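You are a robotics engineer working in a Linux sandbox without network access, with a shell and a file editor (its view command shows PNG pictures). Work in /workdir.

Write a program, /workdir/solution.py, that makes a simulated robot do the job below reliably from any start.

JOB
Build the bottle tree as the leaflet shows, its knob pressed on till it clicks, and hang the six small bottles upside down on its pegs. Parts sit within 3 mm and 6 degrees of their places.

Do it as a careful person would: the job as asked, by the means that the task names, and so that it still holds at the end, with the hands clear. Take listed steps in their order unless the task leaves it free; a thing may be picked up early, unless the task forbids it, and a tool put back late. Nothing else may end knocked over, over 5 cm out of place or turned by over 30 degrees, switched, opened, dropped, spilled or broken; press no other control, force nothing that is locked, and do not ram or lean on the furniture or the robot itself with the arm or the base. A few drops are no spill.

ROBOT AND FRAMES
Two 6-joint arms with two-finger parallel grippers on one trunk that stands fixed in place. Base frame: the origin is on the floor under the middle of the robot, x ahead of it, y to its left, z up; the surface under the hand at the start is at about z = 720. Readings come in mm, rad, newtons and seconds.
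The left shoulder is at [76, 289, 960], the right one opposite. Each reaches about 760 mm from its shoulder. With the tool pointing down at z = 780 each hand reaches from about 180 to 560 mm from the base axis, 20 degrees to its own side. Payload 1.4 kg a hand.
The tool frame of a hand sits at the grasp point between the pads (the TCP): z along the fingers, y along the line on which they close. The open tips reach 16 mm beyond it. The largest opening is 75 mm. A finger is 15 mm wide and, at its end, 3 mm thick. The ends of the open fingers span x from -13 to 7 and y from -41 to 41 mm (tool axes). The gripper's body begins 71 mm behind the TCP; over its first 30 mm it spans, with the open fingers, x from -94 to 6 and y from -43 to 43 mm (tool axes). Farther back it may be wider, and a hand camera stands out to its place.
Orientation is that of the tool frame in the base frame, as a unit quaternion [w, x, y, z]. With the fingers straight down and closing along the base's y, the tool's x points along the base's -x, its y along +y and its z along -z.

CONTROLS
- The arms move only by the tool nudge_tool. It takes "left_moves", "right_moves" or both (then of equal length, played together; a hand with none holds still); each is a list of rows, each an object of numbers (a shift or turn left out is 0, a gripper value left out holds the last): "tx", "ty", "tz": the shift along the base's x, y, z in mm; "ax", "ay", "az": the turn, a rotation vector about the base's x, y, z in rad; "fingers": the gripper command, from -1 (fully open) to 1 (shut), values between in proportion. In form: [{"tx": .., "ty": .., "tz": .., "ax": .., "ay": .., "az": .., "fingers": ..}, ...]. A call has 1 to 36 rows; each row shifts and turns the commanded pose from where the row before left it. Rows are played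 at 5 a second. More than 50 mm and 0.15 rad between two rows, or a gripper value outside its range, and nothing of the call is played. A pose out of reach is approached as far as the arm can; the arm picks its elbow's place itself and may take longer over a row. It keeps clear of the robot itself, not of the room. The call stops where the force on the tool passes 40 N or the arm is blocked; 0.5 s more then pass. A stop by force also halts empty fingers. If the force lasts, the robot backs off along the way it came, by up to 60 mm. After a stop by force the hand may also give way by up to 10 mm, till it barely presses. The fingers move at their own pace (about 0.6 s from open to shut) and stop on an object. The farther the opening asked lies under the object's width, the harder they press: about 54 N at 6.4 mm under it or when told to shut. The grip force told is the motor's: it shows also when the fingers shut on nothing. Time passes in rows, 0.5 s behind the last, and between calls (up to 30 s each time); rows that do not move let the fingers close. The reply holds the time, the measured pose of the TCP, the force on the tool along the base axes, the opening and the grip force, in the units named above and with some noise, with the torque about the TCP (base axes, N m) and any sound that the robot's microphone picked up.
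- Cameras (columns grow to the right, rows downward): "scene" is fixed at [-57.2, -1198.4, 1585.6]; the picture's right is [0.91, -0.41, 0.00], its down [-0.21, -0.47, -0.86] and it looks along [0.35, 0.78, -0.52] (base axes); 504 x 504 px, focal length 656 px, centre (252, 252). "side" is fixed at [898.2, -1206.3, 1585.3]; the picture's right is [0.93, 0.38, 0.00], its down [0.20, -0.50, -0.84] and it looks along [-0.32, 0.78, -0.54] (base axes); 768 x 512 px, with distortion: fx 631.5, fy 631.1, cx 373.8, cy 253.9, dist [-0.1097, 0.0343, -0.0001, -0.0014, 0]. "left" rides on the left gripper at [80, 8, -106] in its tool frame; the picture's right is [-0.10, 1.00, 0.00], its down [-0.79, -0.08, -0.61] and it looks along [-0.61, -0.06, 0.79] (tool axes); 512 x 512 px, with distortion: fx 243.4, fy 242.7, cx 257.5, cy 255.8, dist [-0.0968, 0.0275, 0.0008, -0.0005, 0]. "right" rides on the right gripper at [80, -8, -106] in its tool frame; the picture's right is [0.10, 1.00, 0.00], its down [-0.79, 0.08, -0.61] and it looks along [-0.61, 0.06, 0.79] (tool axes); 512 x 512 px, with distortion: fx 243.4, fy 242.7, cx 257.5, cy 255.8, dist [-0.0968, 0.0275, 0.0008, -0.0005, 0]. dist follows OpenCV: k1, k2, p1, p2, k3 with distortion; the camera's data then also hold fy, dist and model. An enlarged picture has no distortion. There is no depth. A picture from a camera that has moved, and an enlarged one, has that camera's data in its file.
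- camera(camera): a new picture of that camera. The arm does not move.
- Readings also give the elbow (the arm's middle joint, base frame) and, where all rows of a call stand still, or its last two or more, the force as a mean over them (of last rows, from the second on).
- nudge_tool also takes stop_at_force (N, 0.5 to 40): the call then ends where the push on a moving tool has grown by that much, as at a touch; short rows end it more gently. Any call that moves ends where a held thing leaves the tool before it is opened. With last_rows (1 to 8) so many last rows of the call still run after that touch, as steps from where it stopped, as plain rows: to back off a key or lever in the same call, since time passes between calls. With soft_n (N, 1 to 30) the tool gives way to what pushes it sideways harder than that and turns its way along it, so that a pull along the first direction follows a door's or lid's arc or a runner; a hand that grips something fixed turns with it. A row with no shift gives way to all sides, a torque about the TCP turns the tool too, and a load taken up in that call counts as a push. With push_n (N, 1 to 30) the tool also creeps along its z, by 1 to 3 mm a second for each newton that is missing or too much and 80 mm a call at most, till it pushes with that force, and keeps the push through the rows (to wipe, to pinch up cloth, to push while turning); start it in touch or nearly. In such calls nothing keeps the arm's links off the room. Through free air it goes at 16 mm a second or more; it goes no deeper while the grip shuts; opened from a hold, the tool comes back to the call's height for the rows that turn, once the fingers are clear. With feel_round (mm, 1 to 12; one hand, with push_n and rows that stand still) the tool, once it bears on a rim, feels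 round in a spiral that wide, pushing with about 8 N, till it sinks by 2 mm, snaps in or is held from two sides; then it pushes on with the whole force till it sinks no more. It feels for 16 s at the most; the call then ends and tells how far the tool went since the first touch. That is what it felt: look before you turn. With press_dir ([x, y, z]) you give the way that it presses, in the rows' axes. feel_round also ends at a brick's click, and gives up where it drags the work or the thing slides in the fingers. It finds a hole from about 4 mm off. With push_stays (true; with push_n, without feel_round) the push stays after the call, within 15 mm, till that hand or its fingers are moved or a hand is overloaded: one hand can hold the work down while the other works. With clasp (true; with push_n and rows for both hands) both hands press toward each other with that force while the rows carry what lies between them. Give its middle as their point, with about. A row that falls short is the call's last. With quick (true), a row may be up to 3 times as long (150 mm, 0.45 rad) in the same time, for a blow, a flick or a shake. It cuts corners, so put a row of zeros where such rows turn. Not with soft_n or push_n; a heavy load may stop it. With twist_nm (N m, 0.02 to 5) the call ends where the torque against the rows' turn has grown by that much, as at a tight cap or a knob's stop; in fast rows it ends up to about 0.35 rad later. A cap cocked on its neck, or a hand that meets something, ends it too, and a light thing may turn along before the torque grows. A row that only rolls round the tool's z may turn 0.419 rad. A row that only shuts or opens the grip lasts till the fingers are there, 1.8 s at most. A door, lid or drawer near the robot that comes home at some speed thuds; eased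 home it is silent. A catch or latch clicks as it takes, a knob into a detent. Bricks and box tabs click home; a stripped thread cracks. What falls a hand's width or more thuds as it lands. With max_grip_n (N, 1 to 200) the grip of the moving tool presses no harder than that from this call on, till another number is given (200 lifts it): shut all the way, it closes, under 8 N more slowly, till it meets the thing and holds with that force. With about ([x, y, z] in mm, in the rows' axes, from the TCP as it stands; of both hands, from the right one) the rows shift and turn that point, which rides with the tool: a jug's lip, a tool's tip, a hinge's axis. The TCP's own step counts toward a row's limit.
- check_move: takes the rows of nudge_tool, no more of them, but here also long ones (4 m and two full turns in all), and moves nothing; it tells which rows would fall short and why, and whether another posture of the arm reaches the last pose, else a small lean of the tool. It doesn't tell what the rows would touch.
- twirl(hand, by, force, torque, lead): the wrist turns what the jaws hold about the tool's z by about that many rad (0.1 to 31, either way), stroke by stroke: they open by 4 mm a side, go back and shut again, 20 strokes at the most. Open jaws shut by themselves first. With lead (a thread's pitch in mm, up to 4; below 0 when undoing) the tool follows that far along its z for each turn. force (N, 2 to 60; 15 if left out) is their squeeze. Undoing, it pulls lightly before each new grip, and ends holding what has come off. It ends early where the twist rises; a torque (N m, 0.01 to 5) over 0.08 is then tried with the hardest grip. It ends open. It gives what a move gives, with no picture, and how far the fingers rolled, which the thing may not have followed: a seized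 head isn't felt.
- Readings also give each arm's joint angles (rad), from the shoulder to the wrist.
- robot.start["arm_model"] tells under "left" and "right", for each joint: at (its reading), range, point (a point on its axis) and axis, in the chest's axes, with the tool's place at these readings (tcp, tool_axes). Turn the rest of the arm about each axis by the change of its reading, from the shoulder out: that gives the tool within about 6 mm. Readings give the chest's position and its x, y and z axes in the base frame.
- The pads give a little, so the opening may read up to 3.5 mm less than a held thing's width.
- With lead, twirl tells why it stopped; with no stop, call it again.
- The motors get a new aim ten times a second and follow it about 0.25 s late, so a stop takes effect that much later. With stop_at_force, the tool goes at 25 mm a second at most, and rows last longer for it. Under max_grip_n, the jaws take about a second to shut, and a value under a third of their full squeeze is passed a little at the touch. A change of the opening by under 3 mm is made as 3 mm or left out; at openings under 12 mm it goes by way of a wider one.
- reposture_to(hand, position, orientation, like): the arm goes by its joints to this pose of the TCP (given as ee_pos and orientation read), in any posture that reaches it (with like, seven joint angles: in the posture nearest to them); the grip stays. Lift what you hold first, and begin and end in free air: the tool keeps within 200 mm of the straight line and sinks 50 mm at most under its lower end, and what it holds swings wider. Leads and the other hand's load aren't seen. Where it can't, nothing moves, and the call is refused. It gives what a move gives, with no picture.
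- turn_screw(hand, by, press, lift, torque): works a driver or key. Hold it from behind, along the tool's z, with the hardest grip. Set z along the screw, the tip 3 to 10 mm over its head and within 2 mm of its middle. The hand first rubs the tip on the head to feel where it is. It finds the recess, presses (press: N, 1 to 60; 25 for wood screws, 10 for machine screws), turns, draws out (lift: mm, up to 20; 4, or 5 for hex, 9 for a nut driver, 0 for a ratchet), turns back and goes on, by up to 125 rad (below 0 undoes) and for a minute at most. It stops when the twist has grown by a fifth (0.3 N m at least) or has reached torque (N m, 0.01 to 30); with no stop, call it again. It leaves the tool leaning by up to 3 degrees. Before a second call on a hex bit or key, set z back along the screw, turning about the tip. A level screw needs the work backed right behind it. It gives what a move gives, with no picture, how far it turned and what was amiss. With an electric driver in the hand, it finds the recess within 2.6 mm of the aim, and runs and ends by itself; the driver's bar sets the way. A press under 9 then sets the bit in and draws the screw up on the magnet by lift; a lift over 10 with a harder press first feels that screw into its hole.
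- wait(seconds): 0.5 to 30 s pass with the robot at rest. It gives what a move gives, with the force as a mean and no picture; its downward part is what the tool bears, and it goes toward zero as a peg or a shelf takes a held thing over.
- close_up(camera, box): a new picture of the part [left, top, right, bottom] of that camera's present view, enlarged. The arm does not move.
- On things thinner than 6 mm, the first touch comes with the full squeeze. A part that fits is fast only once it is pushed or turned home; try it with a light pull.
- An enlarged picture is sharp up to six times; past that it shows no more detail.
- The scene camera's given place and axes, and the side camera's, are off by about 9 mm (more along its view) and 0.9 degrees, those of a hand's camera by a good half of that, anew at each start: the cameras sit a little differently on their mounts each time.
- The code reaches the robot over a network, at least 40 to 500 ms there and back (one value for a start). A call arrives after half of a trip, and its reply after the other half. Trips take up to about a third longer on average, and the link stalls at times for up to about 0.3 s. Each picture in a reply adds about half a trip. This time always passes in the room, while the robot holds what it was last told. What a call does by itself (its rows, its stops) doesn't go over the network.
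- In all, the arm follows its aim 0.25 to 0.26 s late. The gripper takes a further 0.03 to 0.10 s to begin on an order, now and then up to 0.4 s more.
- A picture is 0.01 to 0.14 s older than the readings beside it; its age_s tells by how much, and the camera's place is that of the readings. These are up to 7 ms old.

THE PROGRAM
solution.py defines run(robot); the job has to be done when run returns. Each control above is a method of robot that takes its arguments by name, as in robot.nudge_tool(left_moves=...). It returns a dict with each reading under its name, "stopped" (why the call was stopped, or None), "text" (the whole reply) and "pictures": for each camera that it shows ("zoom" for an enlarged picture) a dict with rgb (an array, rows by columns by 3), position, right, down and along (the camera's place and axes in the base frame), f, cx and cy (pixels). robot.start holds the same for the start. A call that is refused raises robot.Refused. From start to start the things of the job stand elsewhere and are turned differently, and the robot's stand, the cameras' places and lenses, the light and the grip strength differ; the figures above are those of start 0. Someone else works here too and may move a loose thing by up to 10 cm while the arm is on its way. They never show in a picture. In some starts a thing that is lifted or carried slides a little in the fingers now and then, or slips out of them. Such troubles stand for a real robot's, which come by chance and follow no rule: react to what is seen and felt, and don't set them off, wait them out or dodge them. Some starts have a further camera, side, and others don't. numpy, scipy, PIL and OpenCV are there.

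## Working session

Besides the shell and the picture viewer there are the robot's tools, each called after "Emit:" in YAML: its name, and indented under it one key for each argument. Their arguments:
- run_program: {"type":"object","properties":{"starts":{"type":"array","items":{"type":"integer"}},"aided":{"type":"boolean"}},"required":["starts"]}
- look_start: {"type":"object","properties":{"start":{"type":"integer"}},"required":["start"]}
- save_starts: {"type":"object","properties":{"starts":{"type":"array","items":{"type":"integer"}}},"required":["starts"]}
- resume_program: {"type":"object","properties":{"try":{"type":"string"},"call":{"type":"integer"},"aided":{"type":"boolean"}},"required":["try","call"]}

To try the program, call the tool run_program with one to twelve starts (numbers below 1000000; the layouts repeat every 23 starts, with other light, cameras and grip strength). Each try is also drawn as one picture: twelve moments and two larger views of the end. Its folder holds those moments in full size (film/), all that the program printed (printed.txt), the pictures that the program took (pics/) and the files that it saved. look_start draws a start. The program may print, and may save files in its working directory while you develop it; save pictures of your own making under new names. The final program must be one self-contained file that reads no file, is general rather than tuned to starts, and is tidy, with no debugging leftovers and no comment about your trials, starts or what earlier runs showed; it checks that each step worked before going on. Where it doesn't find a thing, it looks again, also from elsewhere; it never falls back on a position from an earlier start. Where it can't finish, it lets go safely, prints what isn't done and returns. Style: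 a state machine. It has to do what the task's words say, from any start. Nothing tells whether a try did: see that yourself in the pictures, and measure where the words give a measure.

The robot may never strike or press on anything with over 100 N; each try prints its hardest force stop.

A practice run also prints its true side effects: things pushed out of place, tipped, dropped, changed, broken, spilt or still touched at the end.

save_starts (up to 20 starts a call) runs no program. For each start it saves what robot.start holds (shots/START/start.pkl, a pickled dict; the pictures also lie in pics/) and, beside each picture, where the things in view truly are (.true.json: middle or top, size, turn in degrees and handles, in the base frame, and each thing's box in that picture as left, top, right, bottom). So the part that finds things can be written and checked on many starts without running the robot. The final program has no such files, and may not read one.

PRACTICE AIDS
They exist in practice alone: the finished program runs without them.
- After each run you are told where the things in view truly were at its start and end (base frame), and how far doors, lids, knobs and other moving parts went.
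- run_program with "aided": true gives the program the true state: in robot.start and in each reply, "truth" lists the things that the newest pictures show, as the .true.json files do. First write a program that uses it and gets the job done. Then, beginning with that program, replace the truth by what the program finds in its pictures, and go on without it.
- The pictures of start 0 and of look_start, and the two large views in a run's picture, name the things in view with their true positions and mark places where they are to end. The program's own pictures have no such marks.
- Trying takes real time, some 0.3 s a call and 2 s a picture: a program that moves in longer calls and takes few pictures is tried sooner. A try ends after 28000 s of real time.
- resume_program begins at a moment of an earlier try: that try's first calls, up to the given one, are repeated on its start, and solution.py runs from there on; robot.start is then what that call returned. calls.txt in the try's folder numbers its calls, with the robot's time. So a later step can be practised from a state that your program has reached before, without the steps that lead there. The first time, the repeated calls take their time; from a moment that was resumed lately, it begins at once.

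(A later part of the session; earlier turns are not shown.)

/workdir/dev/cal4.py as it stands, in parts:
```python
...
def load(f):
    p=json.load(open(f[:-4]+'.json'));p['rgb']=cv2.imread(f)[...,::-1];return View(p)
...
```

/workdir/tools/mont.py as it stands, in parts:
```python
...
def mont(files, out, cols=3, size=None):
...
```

```bash
cd /workdir && cat dev/kin.py dev/vis0.py dev/col.py
```

```text
import numpy as np
from scipy.spatial.transform import Rotation

SIDE = {'left': 1.0, 'right': -1.0}
HOME_AXES = np.array([[0., 0, 1], [0, 1, 0], [-1, 0, 0]])
UPPER, FORE, FORE_BEND, WRIST_LINK = 264.0, np.hypot(245, 60), np.arctan2(60, 245), 74.0
WRIST_TO_TCP = np.array([44.0, 0, 166.3])
LOW = np.array([-2.58, -1.535, -1.535, -1.535, -1.535, -2.059])
HIGH = np.array([2.58, 2.059, 1.483, 1.535, 1.535, 2.059])
UP = np.array([0., 0, 1])

def unit(v):
    v = np.asarray(v, float)
    return v / np.maximum(np.linalg.norm(v, axis=-1, keepdims=True), 1e-12)

def turn(v):
    return Rotation.from_rotvec(v).as_matrix()

def turn_of(R):
    return Rotation.from_matrix(R).as_rotvec()

def about(k, a):
    a = np.asarray(a, float)
    R = np.zeros(a.shape + (3, 3))
    i, j = (k + 1) % 3, (k + 2) % 3
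    R[..., k, k] = 1
    R[..., i, i] = R[..., j, j] = np.cos(a)
    R[..., j, i] = np.sin(a)
    R[..., i, j] = -np.sin(a)
    return R

def pose(R=None, p=(0, 0, 0)):
    p = np.asarray(p, float)
    R = np.eye(3) if R is None else np.asarray(R)
    T = np.zeros(np.broadcast_shapes(R.shape[:-2], p.shape[:-1]) + (4, 4))
    T[..., :3, :3], T[..., :3, 3], T[..., 3, 3] = R, p, 1
    return T

def inv(T):
    R = np.swapaxes(T[..., :3, :3], -1, -2)
    return pose(R, -(R @ T[..., :3, 3:])[..., 0])

def carry(T, X):
    return np.asarray(X) @ np.swapaxes(T[..., :3, :3], -1, -2) + (T[..., None, :3, 3] if T.ndim > 2 else T[:3, 3])

def frames(hand, q):
    """Frames of upper arm, forearm, wrist link, yaw link and tool for joint angles q."""
    q = np.asarray(q, float)
    def step(T, p, k, a):
        return T @ pose(about(k, a), p)
    base = pose(about(2, q[..., 0]), [60, 300 * SIDE[hand], 960])
    upper = step(base, [20, 0, 0], 1, q[..., 1])
    fore = step(upper, [0, 0, UPPER], 1, q[..., 2])
    wrist = step(fore, [245, 0, 60], 1, q[..., 3])
    yaw = step(wrist, [WRIST_LINK, 0, 0], 2, q[..., 4])
    tool = step(yaw, [0, 0, 0], 0, q[..., 5]) @ pose(HOME_AXES, HOME_AXES @ WRIST_TO_TCP)
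    return upper, fore, wrist, yaw, tool

def forward(hand, q):
    return frames(hand, q)[-1]

def inverse(hand, T):
    """Joint angles for tool poses T, and how far (rad) each is inside the limits."""
    R = T[..., :3, :3]
    w = T[..., :3, 3] - R @ WRIST_TO_TCP - [60, 300 * SIDE[hand], 960]
    q0 = np.arctan2(w[..., 1], w[..., 0])
    M = about(2, -q0) @ R @ HOME_AXES.T
    q4 = np.arcsin(np.clip(M[..., 1, 0], -1, 1))
    pitch = np.arctan2(-M[..., 2, 0], M[..., 0, 0])
    q5 = np.arctan2(-M[..., 1, 2], M[..., 1, 1])
    r = np.hypot(w[..., 0], w[..., 1]) - 20 - WRIST_LINK * np.cos(pitch)
    z = w[..., 2] + WRIST_LINK * np.sin(pitch)
    c = (r * r + z * z - UPPER ** 2 - FORE ** 2) / (2 * UPPER * FORE)
    bend = np.arccos(np.clip(c, -1, 1))
    q1 = np.arctan2(r, z) - np.arctan2(FORE * np.sin(bend), UPPER + FORE * np.cos(bend))
    q2 = bend - np.pi / 2 + FORE_BEND
    q = np.stack([q0, q1, q2, pitch - q1 - q2, q4, q5], -1)
    room = np.minimum(np.minimum(q - LOW, HIGH - q).min(-1), np.where(c < 1, bend - 0.25, -0.25 - c + 1))
    return q, room

def joints_of(hand, reading):
    a, s = reading[hand + '_joint angles'], SIDE[hand]
    return np.array([-s * a[0], a[1], a[3] - np.pi / 2, a[4], s * (a[5] - np.pi / 2), -s * a[6]])

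def pose_of(hand, reading):
    w, x, y, z = reading[hand + '_orientation']
    return pose(Rotation.from_quat([x, y, z, w]).as_matrix(), reading[hand + '_ee_pos'])
# prototype: lathe models, contours, edge search (used for offline shape calibration)
import cv2, numpy as np
from kin import *

class View:
    def __init__(s,p):
        s.rgb=np.asarray(p['rgb'])[...,:3].astype(np.float32)
        s.h,s.w=s.rgb.shape[:2]
        s.f=np.array([p['f'],p.get('fy',p['f'])],float); s.c=np.array([p['cx'],p['cy']],float)-0.5
        s.dist=np.array(p['dist'],float) if p.get('dist') is not None else np.zeros(5)
        U,_,V=np.linalg.svd(np.stack([p['right'],p['down'],p['along']],1))
        s.T=pose(U@V,p['position'])
        s.log=cv2.GaussianBlur(np.log(s.rgb+25),(0,0),0.8)
    def pix(s,X):
        u=X[...,:2]/np.maximum(X[...,2:],1e-3); k1,k2,p1,p2,k3=s.dist
        x,y=u[...,0],u[...,1]; r=x*x+y*y; g=1+r*(k1+r*(k2+r*k3))
        return np.stack([x*g+2*p1*x*y+p2*(r+2*x*x),y*g+p1*(r+2*y*y)+2*p2*x*y],-1)*s.f+s.c

def basis(a):
    e=unit(np.cross([0,1.,0] if abs(a[1])<.9 else [1.,0,0],a)); return np.stack([e,np.cross(a,e),a],1)

def hits(lathes,P,D,tmin,tmax):
    out=np.zeros(len(P),bool)
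    for F,prof,_ in lathes:
        p=(P-F[:3,3])@F[:3,:3]; d=D@F[:3,:3]
        for (r0,h0),(r1,h1) in zip(prof[:-1],prof[1:]):
            if abs(h1-h0)<1e-6:
                t=(h0-p[:,2])/np.where(abs(d[:,2])<1e-9,1e-9,d[:,2]); r=np.hypot(*(p[:,:2]+t[:,None]*d[:,:2]).T)
                out|=(t>tmin)&(t<tmax)&(r>=min(r0,r1))&(r<=max(r0,r1))
            else:
                k=(r1-r0)/(h1-h0); rp=r0+k*(p[:,2]-h0)
                a=d[:,0]**2+d[:,1]**2-(k*d[:,2])**2; b=p[:,0]*d[:,0]+p[:,1]*d[:,1]-rp*k*d[:,2]; c=p[:,0]**2+p[:,1]**2-rp*rp
                q=b*b-a*c; a=np.where(abs(a)<1e-12,1e-12,a)
                for sg in(-1,1):
                    t=(-b+sg*np.sqrt(np.maximum(q,0)))/a; h=p[:,2]+t*d[:,2]
                    out|=(q>0)&(t>tmin)&(t<tmax)&(h>=min(h0,h1))&(h<=max(h0,h1))
    return out

def samples(lathes,c,step):
    """rows: lathe, profile position, phi, kind(0 line sil,1 circle sil,2 crease)"""
    S=[]
    for li,(F,prof,crease) in enumerate(lathes):
        cl=(c-F[:3,3])@F[:3,:3]; rho=np.hypot(*cl[:2]); pc=np.arctan2(cl[1],cl[0]); prof=np.array(prof,float)
        dd=np.diff(prof,axis=0); N=unit(np.stack([dd[:,1],-dd[:,0]],1))
        for i,(n,(r,h)) in enumerate(zip(N,prof)):
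            if n[0]>0.05:
                v=(r-n[1]/n[0]*(cl[2]-h))/rho
                L=np.hypot(*dd[i]); m=int(L/step)
                if abs(v)<1 and m:
                    for sg in(-1,1):
                        for t in(np.arange(m)+.5)/m: S.append((li,i+t,pc+sg*np.arccos(v),0))
            if i>0 and r>0:
                m=max(12,int(2*np.pi*r/step)); ph=np.arange(m)*2*np.pi/m
                fa=[nn[0]*(rho*np.cos(ph-pc)-r)+nn[1]*(cl[2]-h)>0 for nn in(N[i-1],n)]
                convex=N[i-1][0]*n[1]-N[i-1][1]*n[0]>0
                for p_,a,b in zip(ph,*fa):
                    if a!=b and convex: S.append((li,i,p_,1))
                    elif a and b and i in crease: S.append((li,i,p_,2))
    return np.array(S)

def points(lathes,S):
    P=np.zeros((len(S),3));Tn=P.copy();Nn=P.copy()
    for li,(F,prof,_) in enumerate(lathes):
        m=S[:,0]==li; prof=np.array(prof,float); u=S[m,1]; ph=S[m,2]; ix=np.arange(len(prof))
        r=np.interp(u,ix,prof[:,0]);h=np.interp(u,ix,prof[:,1])
        dd=unit(np.diff(prof,axis=0)); i=np.minimum(u.astype(int),len(dd)-1); d=dd[i]
        line=(S[m,3]==0)[:,None]; d=np.where(line,d,unit(d+dd[np.maximum(i-1,0)]))
        e=np.stack([np.cos(ph),np.sin(ph),0*ph],1)
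        P[m]=(e*r[:,None]+UP*h[:,None])@F[:3,:3].T+F[:3,3]
        Tn[m]=np.where(line,e*d[:,:1]+UP*d[:,1:],np.cross(UP,e))@F[:3,:3].T
        Nn[m]=(e*d[:,1:]-UP*d[:,:1])@F[:3,:3].T
    return P,Tn,Nn

def visible(lathes,T,view,step):
    c=inv(T)[:3,3]; S=samples(lathes,c,step); P,Tn,Nn=points(lathes,S)
    Q=P+.25*Nn; ok=~hits(lathes,Q,c-Q,0.001,1)
    X=carry(T,P); u=view.pix(X); ok&=(X[:,2]>10)&(u>2).all(1)&(u<[view.w-3,view.h-3]).all(1)
    t=unit(view.pix(carry(T,P+.1*Tn))-u); n=np.stack([t[:,1],-t[:,0]],1)
    n*=np.sign((n*(view.pix(carry(T,P+.1*Nn))-u)).sum(1)+1e-12)[:,None]
    return S[ok],u[ok],n[ok]

def profile(view,u,n,W):
    s=np.arange(-W-1,W+1.01,.5); t=np.stack([n[:,1],-n[:,0]],1); acc=0
    for k in(-2,-1,0,1,2):
        g=(u+k*t)[:,None]+s[None,:,None]*n[:,None]
        acc=acc+cv2.remap(view.log,g[...,0].astype(np.float32),g[...,1].astype(np.float32),cv2.INTER_LINEAR,borderMode=cv2.BORDER_REPLICATE)
    return s[1:-1],(acc[:,2:]-acc[:,:-2])/5

def search(view,u,n,W):
    s,G=profile(view,u,n,W); g=np.linalg.norm(G,axis=2)
    pk=(g[:,1:-1]>g[:,:-2])&(g[:,1:-1]>=g[:,2:])
    sc=np.where(pk,g[:,1:-1]*np.exp(-.5*(s[1:-1]/(.6*W))**2),0); j=sc.argmax(1)+1; i=np.arange(len(u))
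    a,b,c=g[i,j-1],g[i,j],g[i,j+1]
    return s[j]+.25*(a-c)/np.minimum(a-2*b+c,-1e-9),np.where(sc.max(1)>0,b,0)

def draw(view,u,col=(0,255,255),k=2,im=None):
    if im is None: im=cv2.resize(view.rgb[...,::-1].astype(np.uint8),None,fx=k,fy=k,interpolation=cv2.INTER_CUBIC)
    for p in u: cv2.circle(im,tuple(int(v) for v in ((p+.5)*k-.5)*16),16,col,-1,cv2.LINE_AA,4)
    return im
from kin import *
TABLE=720.
TILT=np.radians(38)
def hand_balls(hand,width):
    h=width/2;B=[]
    for s in(-1,1):
        for x,z,y,r in[(1,12,1.5,4.5),(3,3,2,4),(-5,3,2,4),(3,-7,3,4.5),(-5,-7,3,4.5),(-13,-7,3,4.5),(1,-18,5,6),(-11,-18,5,6),(-23,-18,5,6),
                       (0,-30,8,7),(-17,-30,8,7),(-34,-30,8,7),(-2,-43,12,9),(-20,-43,12,9),(-38,-43,12,9),(-54,-43,12,8),
                       (-4,-57,18,12),(-24,-57,18,12),(-44,-57,18,12),(-64,-57,18,12),(-84,-59,18,12)]:
            B.append((x,s*(h+y),z,r))
    for x in(-6,-31,-57,-82):
        for y in(-31,0,31): B.append((x,y,-78,15))
    for z in(-108,-135,-162,-182): B.append((-44,0,z,31))
    B.append((-80,0,-100,14))
    for x in(-5,15,35,55,70): B.append((x,x*.09*SIDE[hand],-120,7))
    B.append((88,8*SIDE[hand],-117,17))
    return np.array(B,float)
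LINK_BALLS=[np.array(b,float) for b in(
    [(0,0,0,45),(0,0,65,38),(0,0,130,38),(0,0,200,38),(0,0,264,45)],
    [(0,0,50,45),(50,0,60,35),(100,0,60,33),(150,0,60,33),(195,0,60,35),(245,0,60,43)],
    [(35,0,55,28),(74,0,50,33),(74,0,72,33)])]
def arm_balls(hand,q,width,extra=None):
    F=frames(hand,q);H=hand_balls(hand,width)
    if extra is not None: H=np.r_[H,extra]
    P=[carry(T,b[:,:3]) for T,b in zip(F[:3]+F[4:],LINK_BALLS+[H])]
    return np.concatenate(P,-2),np.concatenate([b[:,3] for b in LINK_BALLS+[H]])
def cyl(T,r,z0,z1): return np.r_[carry(T,[0,0,(z0+z1)/2]),T[:3,2],r,(z1-z0)/2]
def gap_cyl(P,C):
    C=np.asarray(C,np.float32);o=C[0,:3].copy();P=P.astype(np.float32)-o;c=C[:,:3]-o;a=C[:,3:6]
    h=P@a.T-(c*a).sum(1);d=(P*P).sum(-1)[...,None]-2*P@c.T+(c*c).sum(1)
    r=np.sqrt(np.maximum(d-h*h,0))-C[:,6];h=np.abs(h)-C[:,7]
    return (np.minimum(np.maximum(h,r),0)+np.hypot(np.maximum(h,0),np.maximum(r,0))).min(-1)
def gap_box(P,T,half):
    d=np.abs((P-T[:3,3])@T[:3,:3])-half
    return np.minimum(d.max(-1),0)+np.linalg.norm(np.maximum(d,0),axis=-1)
def clearance(P,r,C,boxes=()):
    d=np.minimum(P[...,2]-TABLE,gap_cyl(P,C))
    for b in boxes: d=np.minimum(d,gap_box(P,*b))
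    return (d-r).min(-1)
def bottle_cyls(T): return [cyl(T,26.5,0,82),cyl(T,21,82,98),cyl(T,14,98,160)]
def socket(Tf,k):
    return Tf@pose(about(2,(k%3)*2*np.pi/3+(k//3)*np.pi/3))@pose(about(1,TILT),[48.5,0,73.3 if k<3 else 176])
def tree_cyls(Tf):
    return [cyl(Tf,130,0,22),cyl(Tf,24,0,195),cyl(Tf,20,195,231)]+[cyl(socket(Tf,k),13.5,-45,0) for k in range(6)]
FLIP=pose(about(0,np.pi))
def hung(Tf,k): return socket(Tf,k)@pose(None,[0,0,160])@FLIP
def grasp(angle,g,roll):
    """tool pose in part frame; angle: from tool z to part +z, towards tool +x"""
    return pose(about(2,roll)@about(1,-np.asarray(angle)),UP*g)
STAND=(pose(None,[0,0,860]),np.array([135,420,35]))
```

```bash
cd /workdir && cat dev/cal1.py dev/cal2.py dev/cal5.py dev/cal6.py dev/reach1.py tools/summ.py tools/mont.py dev/stiff2.py; ls runs runs/009_start46 shots/0 shots/0/pics; cat shots/0/pics/000_scene.true.json | head -80
```

```text
import sys; sys.path[:0]=['/workdir/dev','/workdir/tools']
from vis0 import *
from mont import mont
import pickle,json
np.set_printoptions(precision=2,suppress=True,linewidth=170)
D=dict(rb=117,rt=130,ht=22,wall=3,fl=4,sk=38,skh=16,rc=24,hc=110,tilt=35,mr=48,mz=80,ro=13,ri=8,
  trc=24,thc=85,tmr=48,tmz=60,sr=9,sh=97)
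def sockets(D,mr,mz):
    t=np.radians(D['tilt']);L=[]
    for k in range(3):
        F=pose(about(2,k*2*np.pi/3))@pose(about(1,t),[mr,0,mz])
        L.append((F,[(0,-58),(D['ro'],-58),(D['ro'],0),(D['ri'],0),(D['ri'],-28),(0,-28)],[2,3]))
    return L
def foot(D):
    return [(pose(),[(0,0),(D['rb'],0),(D['rt'],D['ht']),(D['rt']-D['wall'],D['ht']),(D['rb']-D['wall'],D['fl']),(D['sk'],D['fl']),(D['rc'],D['skh']),(D['rc'],D['hc']),(0,D['hc'])],[4,5,7])]+sockets(D,D['mr'],D['mz'])
def tier(D):
    return [(pose(),[(0,0),(D['trc'],0),(D['trc'],D['thc']),(D['sr'],D['thc']),(D['sr'],D['sh']-1.5),(D['sr']-1.5,D['sh']),(0,D['sh'])],[2])]+sockets(D,D['tmr'],D['tmz'])
LOG=pickle.load(open('/workdir/runs/006_start4/log.pkl','rb'))
pics=[l for l in LOG if l[0]=='pic']
full=[View(l[2]) for l in pics[0::2]];zoom=[View(l[2]) for l in pics[1::2]]
TF=pose(about(2,np.radians(-179)),[453,-14,720]);TT=pose(about(2,np.radians(165)),[487,266,720])
if __name__=='__main__':
    ims=[]
    for i in[0,4,5,6,9,12]:
        v=zoom[i];m,T=(tier(D),TT) if 6<=i<10 else(foot(D),TF)
        S,u,n=visible(m,inv(v.T)@T,v,2);ims.append(draw(v,u))
    mont(ims,'/workdir/tmp/m1.png',3,600)
from cal1 import *
from scipy.optimize import least_squares
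def grad(v,k):
    im=cv2.GaussianBlur(v.log,(0,0),k); gx=cv2.Sobel(im,cv2.CV_32F,1,0)/8; gy=cv2.Sobel(im,cv2.CV_32F,0,1)/8
    a=(gx*gx).sum(2);b=(gy*gy).sum(2);c=(gx*gy).sum(2);m=a+b+(0.012/k)**2
    return (a-b)/m,2*c/m
def coarse(v,m,T,yaws,W=70,k=2.5):
    A,B=grad(v,k);best=(-9,)
    for y in yaws:
        Tc=inv(v.T)@T@pose(about(2,np.radians(y)));S,u,n=visible(m,Tc,v,2)
        ui=np.round(u).astype(int);Ap=np.pad(A,W);Bp=np.pad(B,W);acc=0
        for (x,yy),nn in zip(ui,n):
            acc=acc+Ap[yy:yy+2*W+1,x:x+2*W+1]*(nn[0]**2-nn[1]**2)+Bp[yy:yy+2*W+1,x:x+2*W+1]*2*nn[0]*nn[1]
        acc/=len(u);j=np.unravel_index(acc.argmax(),acc.shape)
        if acc.max()>best[0]:
            X=carry(Tc,[0,0,60.]);d=np.array([j[1]-W,j[0]-W])/v.f
            a=unit(X);b=unit(X/X[2]+[*d,0]);best=(acc.max(),y,pose(turn(np.cross(a,b)))@Tc)
    return best
def joint(model,D,keys,groups,Ws):
    # groups: list of [views, Tcam_body]
    for W in Ws:
        M=[]
        for vs,T in groups:
            mm=[]
            for v in vs:
                Wv=max(2,W*v.f[0]/900) if v.f[0]<300 else W
                S,u,n=visible(model(D),T,v,1.5 if v.f[0]>300 else 4);s,g=search(v,u,n,Wv);ok=g>0.025
                mm.append((v,S[ok],(u+s[:,None]*n)[ok],n[ok],np.minimum(g[ok]/.12,1)))
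            M.append(mm)
        def unpack(x):
            d=dict(D);d.update(zip(keys,x));return d,[T@pose(turn(y[:3]/100),y[3:]) for (vs,T),y in zip(groups,x[len(keys):].reshape(-1,6))]
        def res(x):
            d,Ts=unpack(x);m=model(d);r=[(x[:len(keys)]-[D[k] for k in keys])*.3]
            for mm,T in zip(M,Ts):
                for v,S,u,n,w in mm: r.append(((v.pix(carry(T,points(m,S)[0]))-u)*n).sum(1)*w)
            return np.concatenate(r)
        o=least_squares(res,np.r_[[D[k] for k in keys],np.zeros(6*len(groups))],loss='cauchy',f_scale=max(.4,W/6),max_nfev=6)
        D,Ts=unpack(o.x)
        for g,T in zip(groups,Ts): g[1]=T
        print(W,np.median(abs(o.fun)).round(2),{k:round(D[k],2) for k in keys},flush=True)
    return D
if __name__=='__main__':
    G=[]
    for i in[0,1,2,3,4,5,12,13]:
        sc,y,T=coarse(zoom[i],foot(D),TF,[-30,30]);print(i,sc,y);G.append([[zoom[i],full[i]],T])
    D=joint(foot,D,[],G,[20,14])
    D=joint(foot,D,['rb','ht','fl','sk','rc','hc','tilt','mr','mz','ro','ri'],G,[12,9,6,4,3,3])
    mont([draw(g[0][0],visible(foot(D),g[1],g[0][0],2)[1]) for g in G[:5]]+[draw(G[0][0][1],visible(foot(D),G[0][1],G[0][0][1],4)[1])],'/workdir/tmp/m1.png',3,640)
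    G2=[]
    for i in[6,7,8,9]:
        sc,y,T=coarse(zoom[i],tier(D),TT,[-30,30]);print(i,sc,y);G2.append([[zoom[i]],T])
    D=joint(tier,D,[],G2,[20,14])
    D=joint(tier,D,['trc','thc','tmr','tmz','sr','sh'],G2,[12,9,6,4,3,3])
    mont([draw(g[0][0],visible(tier(D),g[1],g[0][0],2)[1]) for g in G2],'/workdir/tmp/m2.png',2,640)
    pickle.dump((D,[g[1] for g in G],[g[1] for g in G2]),open('/workdir/tmp/cal2.pkl','wb'))
from cal2 import *
import cal3
D=pickle.load(open('/workdir/tmp/cal3.pkl','rb'))[0]
LOG=pickle.load(open('/workdir/runs/008_start16/log.pkl','rb'))
P=[l for l in LOG if l[0]=='pic']
TF=pose(about(2,np.radians(-63)),[477,-14,720]);out=[];ims=[]
for i,l in enumerate(P):
    v=View(l[2]);sc,y,T=coarse(v,cal3.foot(D),TF,[0],W=70,k=3)
    G=[[[v],T]];joint(cal3.foot,D,[],G,[24,16,10,6,4,3]);T=G[0][1]
    out.append((l[1],joints_of(l[1],l[3]),pose_of(l[1],l[3]),v.T,T,l[3]))
    ims.append(draw(v,visible(cal3.foot(D),T,v,2)[1],k=1))
cmds=[l for l in LOG if l[0]!='pic']
pickle.dump((out,cmds),open('/workdir/tmp/cal5.pkl','wb'))
mont(ims,'/workdir/tmp/m1.png',7,280)
from kin import *
import pickle
from scipy.optimize import least_squares
np.set_printoptions(precision=2,suppress=True,linewidth=170)
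out,cmds=pickle.load(open('/workdir/tmp/cal5.pkl','rb'))
def axes(hand,q):
    F=frames(hand,q)
    A=[np.array([0,0,1.]),F[0][:3,1],F[1][:3,1],F[2][:3,1],F[3][:3,2],F[3][:3,0]]
    O=[np.array([60,300*SIDE[hand],960.]),F[0][:3,3],F[1][:3,3],F[2][:3,3],F[3][:3,3],F[3][:3,3]]
    return F,np.array(A),np.array(O)
def grav(hand,q):
    F,A,O=axes(hand,q)
    M=[(1,1.2,carry(F[0],[0,0,132.])),(2,1.0,carry(F[1],[130,0,55.])),(3,.45,carry(F[2],[60,0,50.])),(4,.35,carry(F[3],[20,0,0.])),(5,.75,carry(F[4],[-35,0,-85.]))]
    return np.array([sum(A[j]@np.cross(c-O[j],[0,0,-9.81*m])/1000 for k,m,c in M if k>=j) for j in range(6)])
for hand in SIDE:
    L=[o for o in out if o[0]==hand]
    Q=np.array([o[1] for o in L]);Tm=[o[2] for o in L];mount=inv(L[0][2])@L[0][3]
    # refine q from the pose reading
    Q2=np.array([inverse(hand,o[3]@inv(mount))[0] for o in L])
    ts=[o[5]['t'] for o in L];qc=np.array([inverse(hand,[c for c in cmds if c[0]==hand and c[2]['t']==t][0][1])[0] for t in ts])
    G=np.array([grav(hand,q) for q in Q]);S=np.sign(qc-Q)
    print(hand,'q2-q',np.abs(Q2-Q).max(0)*1000);print(np.c_[Q,G])
    for name,use in(('off',(0,0,0,0)),('off+mount',(1,0,0,0)),('+sag',(1,1,0,0)),('+lash_dir',(1,1,1,0)),('+lash_grav',(1,1,0,1)),('all',(1,1,1,1))):
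        def res(x):
            off,m,sag,b,bg,f=x[:6],x[6:12],x[12:18],x[18:24],x[24:30],x[30:33];r=[]
            for o,q,g,s in zip(L,Q2,G,S):
                qq=q+(off+use[1]*sag*g+use[2]*b*s+use[3]*bg*np.tanh(g/.05))/1000
                C=forward(hand,qq)@mount@pose(turn(m[:3]*use[0]/1000),m[3:]*use[0])
                Tf=pose(about(2,np.radians(-63+f[2])),[477+f[0],-14+f[1],720])
                P=inv(C)@Tf;T=o[4];c=[0,0,40.]
                a,bb=carry(P,c),carry(T,c)
                r.append(np.r_[np.cross(unit(a),unit(bb))*330,(np.linalg.norm(a)-np.linalg.norm(bb))*.5,turn_of(P[:3,:3]@T[:3,:3].T)*100])
            return np.r_[np.concatenate(r),off/200,m[:3]/30,m[3:]/10,sag/100,b/50,bg/50,f]
        o=least_squares(res,np.zeros(33));r=o.fun[:len(L)*7].reshape(-1,7)
        print(name,'rms',np.sqrt((r**2).mean(0)));x=o.x
        print('   off',x[:6],'mount',x[6:12],'sag',x[12:18],'\n   dir',x[18:24],'gl',x[24:30],'f',x[30:])
import sys; sys.path[:0]=['/workdir/dev','/workdir/tools']
from col import *
from summ import things
def layout(s):
    T=things(s);g=lambda n:[t for t in T if t['name']==n];P=lambda t,y=0:pose(about(2,np.radians(t['yaw']+y)),[*t['centre'][:2],720])
    return dict(foot=P(g('bottle tree foot')[0],30),holder=P(g('peg holder')[0]),bottles=[P(t) for t in g('small sauce bottle')],tier=P(g('upper tier')[0],-30),knob=P(g('top knob')[0]))
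def ok(hand,Ts,C,boxes,width,m=8,room=.1):
    good=np.ones(Ts[0].shape[:-2],bool)
    for T in Ts:
        q,r=inverse(hand,T);good&=r>room
        if good.any():
            P,rad=arm_balls(hand,q[good],width);good[good]=clearance(P,rad,C,boxes)>m
    return good
roll=np.radians(np.arange(0,360,10))[None]
up=lambda d:pose(None,[0,0,d])
if __name__=='__main__':
  for s in range(23):
    L=layout(s);Tf=L['foot'];line=f'{s:2d} {Tf[0,3]:4.0f},{Tf[1,3]:4.0f} '
    be=np.arange(-60,91,15);G=grasp(np.radians(be)[:,None],15,roll)
    for k in range(6):
        C=tree_cyls(Tf)+sum([bottle_cyls(b) for b in L['bottles']],[])+[cyl(socket(Tf,j),7.5,0,87) for j in range(3 if k<3 else 6) if j!=k]
        P=socket(Tf,k)@up(87)@FLIP;az=np.degrees(np.arctan2(-P[1,2],-P[0,2]));line+=f'|{az:4.0f} '
        for h in SIDE:
            g=ok(h,[P@G,P@up(-50)@G],C,[STAND],30).any(1);line+=''.join((h[0] if b<0 else h[0].upper()) if x else '.' for x,b in zip(g,be))+' '
    print(line)
import json,glob,pickle,sys
import numpy as np
def things(s):
    T={}
    for f in sorted(glob.glob(f'/workdir/shots/{s}/pics/*.true.json')):
        for t in json.load(open(f))['things']:
            T[(t['name'],tuple(t['centre']))]=t
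    return list(T.values())
if __name__=='__main__':
  for s in range(0,40):
    d=pickle.load(open(f'shots/{s}/start.pkl','rb'))
    T=things(s)
    print('---',s,list(d['pictures']), d['left_ee_pos'],d['right_ee_pos'], d['chest position'], np.round(d['pictures']['scene']['position']))
    if s>=23 and s>26: continue
    for n in sorted(set(t['name'] for t in T)):
        L=[t for t in T if t['name']==n]
        print('  ',n,len(L),L[0]['size'],L[0]['foot_top_z'],[ (int(t['centre'][0]),int(t['centre'][1])) +((t['yaw'],) if n in('bottle tree foot','upper tier','peg holder') else ()) for t in L] if n!='draining peg' else '')
import sys, cv2, numpy as np
def mont(files, out, cols=3, size=None):
    ims=[cv2.imread(f) if isinstance(f,str) else f for f in files]
    if size: ims=[cv2.resize(i,(int(i.shape[1]*size/i.shape[0]),size),interpolation=cv2.INTER_AREA if i.shape[0]>size else cv2.INTER_CUBIC) for i in ims]
    h=max(i.shape[0] for i in ims); w=max(i.shape[1] for i in ims)
    rows=(len(ims)+cols-1)//cols
    M=np.zeros((rows*h,cols*w,3),np.uint8)
    for k,i in enumerate(ims):
        r,c=divmod(k,cols); M[r*h:r*h+i.shape[0],c*w:c*w+i.shape[1]]=i
    cv2.imwrite(out,M)
if __name__=='__main__':
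    mont(sys.argv[4:],sys.argv[1],int(sys.argv[2]),int(sys.argv[3]) or None)
from kin import *
import pickle
from scipy.optimize import least_squares
np.set_printoptions(precision=2,suppress=True,linewidth=170)
exec(open('cal6.py').read().split("for hand in SIDE")[0].split("out,cmds")[1].split('\n',1)[1])
for run in('006_start4','008_start16'):
  LOG=[l for l in pickle.load(open(f'/workdir/runs/{run}/log.pkl','rb')) if l[0]!='pic']
  D=[]
  for h,c,r in LOG:
        q=joints_of(h,r);qc=inverse(h,c)[0];F,A,O=axes(h,q);p=F[4][:3,3]
        J=np.r_[np.cross(A,(p-O)/1000).T,A.T]
        D.append((J,qc-q,np.r_[r[h+'_wrist_force'],r[h+'_wrist_torque']],grav(h,q)))
  def res(x):
    out=[]
    for J,e,w,g in D:
        tau=-x[:6]*e+x[9:15]*g*.01
        W=np.diag([1,1,1,x[7],x[7],x[7]]);Js=W@J
        pred=W@np.linalg.solve(Js@Js.T+x[6]**2*np.eye(6),Js@tau)
        out.append((pred-w)*[1,1,1,20,20,20])
    return np.r_[np.concatenate(out),x[9:15]*.1]
  o=least_squares(res,np.r_[80,80,80,10,10,10,.03,.2,0,np.zeros(6)],loss='soft_l1');print(o.x,o.fun[:-6].reshape(-1,6).std(0),np.array([d[2] for d in D]).std(0))
  for name,B in(('pinv',lambda J:np.linalg.pinv(J[:3].T)),('full',lambda J:np.linalg.inv(J.T)[:3]),('j123',lambda J:np.c_[np.linalg.inv(J[:3,:3].T),np.zeros((3,3))])):
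    X=np.concatenate([B(J)*e for J,e,w,g in D]);y=np.concatenate([w[:3] for J,e,w,g in D])
    k=np.linalg.lstsq(X,y,rcond=None)[0];print(name,k,(X@k-y).std())
  X=np.concatenate([J[3:]*e for J,e,w,g in D]);y=np.concatenate([w[3:] for J,e,w,g in D]);k=np.linalg.lstsq(X,y,rcond=None)[0];print('tq',k,(X@k-y).std())
  X=np.concatenate([np.linalg.inv(J.T)[3:]*e for J,e,w,g in D]);k=np.linalg.lstsq(X,y,rcond=None)[0];print('tq',k,(X@k-y).std())
runs:
003_start0
004_start11
005_start11
006_start4
007_start0
008_start16
009_start46
009_start47
009_start48
009_start49
009_start50
009_start51
009_start52
009_start53
009_start54
009_start55
009_start56
009_start57
010_start47
010_start48
010_start54
011_start47
011_start54

runs/009_start46:
calls.txt
film
film.png
log.pkl
pics
printed.txt
solution.py

shots/0:
pics
start.pkl

shots/0/pics:
000_left.json
000_left.png
000_left.true.json
000_right.json
000_right.png
000_right.true.json
000_scene.json
000_scene.png
000_scene.true.json
000_side.json
000_side.png
000_side.true.json
{"time_s": 0.0, "things": [{"name": "bottle tree foot", "centre": [429.0, -71.0, 785.0], "size": [260.0, 260.0, 130.0], "yaw": -94.0, "tilt": 0, "foot_top_z": [720.0, 850.0], "box": [195, 252, 311, 336]}, {"name": "upper tier", "centre": [678.0, 439.0, 768.0], "size": [106.0, 96.0, 97.0], "yaw": 0.0, "tilt": 0, "foot_top_z": [720.0, 817.0], "box": [249, 165, 283, 199]}, {"name": "draining peg", "centre": [327.0, 248.0, 785.0], "size": [15.0, 15.0, 115.0], "yaw": -89.0, "tilt": 0, "foot_top_z": [728.0, 843.0], "box": [162, 204, 170, 235]}, {"name": "small sauce bottle", "centre": [641.0, -126.0, 800.0], "size": [53.0, 53.0, 160.0], "yaw": 43.0, "tilt": 0, "foot_top_z": [720.0, 880.0], "box": [336, 231, 361, 300]}, {"name": "draining peg", "centre": [377.0, 249.0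, 785.0], "size": [15.0, 15.0, 115.0], "yaw": -89.0, "tilt": 0, "foot_top_z": [728.0, 843.0], "box": [181, 202, 189, 231]}, {"name": "small sauce bottle", "centre": [473.0, -391.0, 800.0], "size": [53.0, 53.0, 160.0], "yaw": 170.0, "tilt": 0, "foot_top_z": [720.0, 880.0], "box": [328, 315, 359, 396]}, {"name": "draining peg", "centre": [328.0, 198.0, 785.0], "size": [15.0, 15.0, 115.0], "yaw": -89.0, "tilt": 0, "foot_top_z": [728.0, 843.0], "box": [169, 212, 177, 244]}, {"name": "small sauce bottle", "centre": [674.0, -347.0, 800.0], "size": [53.0, 53.0, 160.0], "yaw": 139.0, "tilt": 0, "foot_top_z": [720.0, 880.0], "box": [403, 278, 434, 354]}, {"name": "draining peg", "centre": [378.0, 199.0, 785.0], "size": [15.0, 15.0, 115.0], "yaw": -89.0, "tilt": 0, "foot_top_z": [728.0, 843.0], "box": [188, 208, 195, 240]}, {"name": "small sauce bottle", "centre": [395.0, -287.0, 800.0], "size": [53.0, 53.0, 160.0], "yaw": 154.0, "tilt": 0, "foot_top_z": [720.0, 880.0], "box": [268, 295, 296, 373]}, {"name": "draining peg", "centre": [329.0, 148.0, 785.0], "size": [15.0, 15.0, 115.0], "yaw": -89.0, "tilt": 0, "foot_top_z": [728.0, 843.0], "box": [175, 221, 183, 254]}, {"name": "small sauce bottle", "centre": [489.0, -278.0, 800.0], "size": [53.0, 53.0, 160.0], "yaw": -141.0, "tilt": 0, "foot_top_z": [720.0, 880.0], "box": [308, 281, 336, 358]}, {"name": "draining peg", "centre": [379.0, 149.0, 785.0], "size": [15.0, 15.0, 115.0], "yaw": -89.0, "tilt": 0, "foot_top_z": [728.0, 843.0], "box": [195, 217, 203, 249]}, {"name": "small sauce bottle", "centre": [618.0, -531.0, 800.0], "size": [53.0, 53.0, 160.0], "yaw": 17.0, "tilt": 0, "foot_top_z": [720.0, 880.0], "box": [436, 339, 473, 423]}, {"name": "top knob", "centre": [648.0, 152.0, 738.0], "size": [40.0, 40.0, 36.0], "yaw": 50.0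, "tilt": 0, "foot_top_z": [720.0, 756.0], "box": [288, 225, 304, 242]}, {"name": "peg holder", "centre": [353.0, 199.0, 740.0], "size": [140.0, 90.0, 40.0], "yaw": -89.0, "tilt": 0, "foot_top_z": [720.0, 760.0], "box": [158, 225, 210, 271]}]}
```

View /workdir/start0/pics/000_scene.png

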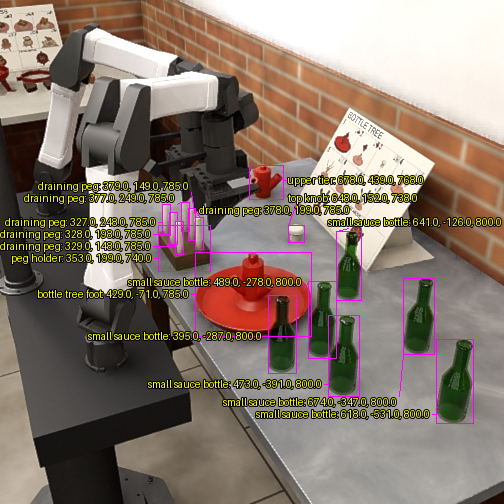

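View /workdir/start0/pics/000_left.png

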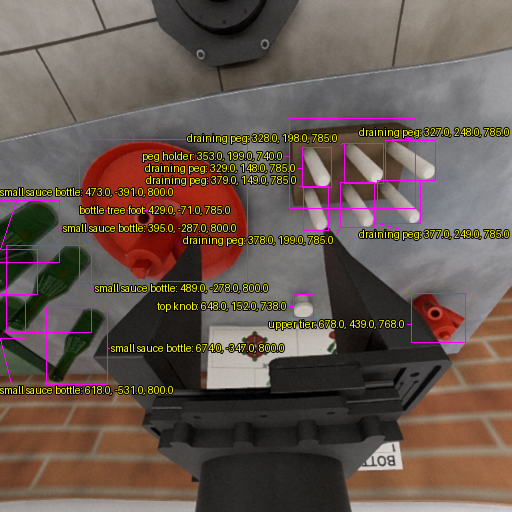

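```bash
cd /workdir && cat > tmp/a.py <<'E'
import sys,pickle,cv2,numpy as np
sys.path[:0]=['tools']
from mont import mont
ims=[]
for s in range(46,58):
    L=pickle.load(open(f'runs/009_start{s}/log.pkl','rb'))
    ims.append(np.ascontiguousarray(L[1+(s%2)*3][1]['rgb'][...,::-1]))
    if s==46: print([ (l[0],{k:v for k,v in l[1].items() if k!='rgb'}) for l in L[1:2]], L[1][2].keys())
mont(ims,'tmp/m1.png',4,440)
L=pickle.load(open('runs/006_start4/log.pkl','rb'))
print([ {k:(v if k!='rgb' else v.shape) for k,v in l[2].items()} for l in L if l[0]=='pic'][1])
E
python tmp/a.py; cat runs/009_start46/calls.txt | head -12 | cut -c1-200
```

```text
[('left', {'position': array([ 175.7,  246.4, 1153. ]), 'right': array([0.5659, 0.8244, 0.0104]), 'down': array([ 0.5379, -0.3787,  0.7532]), 'along': array([ 0.6249, -0.4207, -0.6578]), 'f': 243.4, 'cx': 257.5, 'cy': 255.8, 'fy': 242.7, 'dist': array([-0.0968,  0.0275,  0.0008, -0.0005,  0.    ]), 'model': 'radial', 'age_s': 0.096})] dict_keys(['stopped', 'text', 't', 'left_ee_pos', 'left_orientation', 'left_wrist_force', 'left_wrist_torque', 'left_gripper_width', 'left_grip_force', 'left_joint angles', 'left_elbow', 'right_ee_pos', 'right_orientation', 'right_wrist_force', 'right_wrist_torque', 'right_gripper_width', 'right_grip_force', 'right_joint angles', 'right_elbow', "left joints allow a turn about the tool's z of", "right joints allow a turn about the tool's z of", 'chest position', 'chest axes', 'truth', 'pictures'])
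{'position': array([ 267.4,   -4.4, 1008.5]), 'right': array([-0.2518,  0.9442, -0.2122]), 'down': array([0.6156, 0.3255, 0.7177]), 'along': array([ 0.7467,  0.0501, -0.6633]), 'f': 942.4, 'cx': 294.9, 'cy': 412.9, 'age_s': 0.047, 'rgb': (512, 512, 3)}
1 3.7 s nudge_tool
2 4.1 s camera
3 4.6 s camera
4 8.6 s nudge_tool
5 8.9 s camera
6 9.4 s camera
7 9.9 s camera
8 10.3 s camera
```

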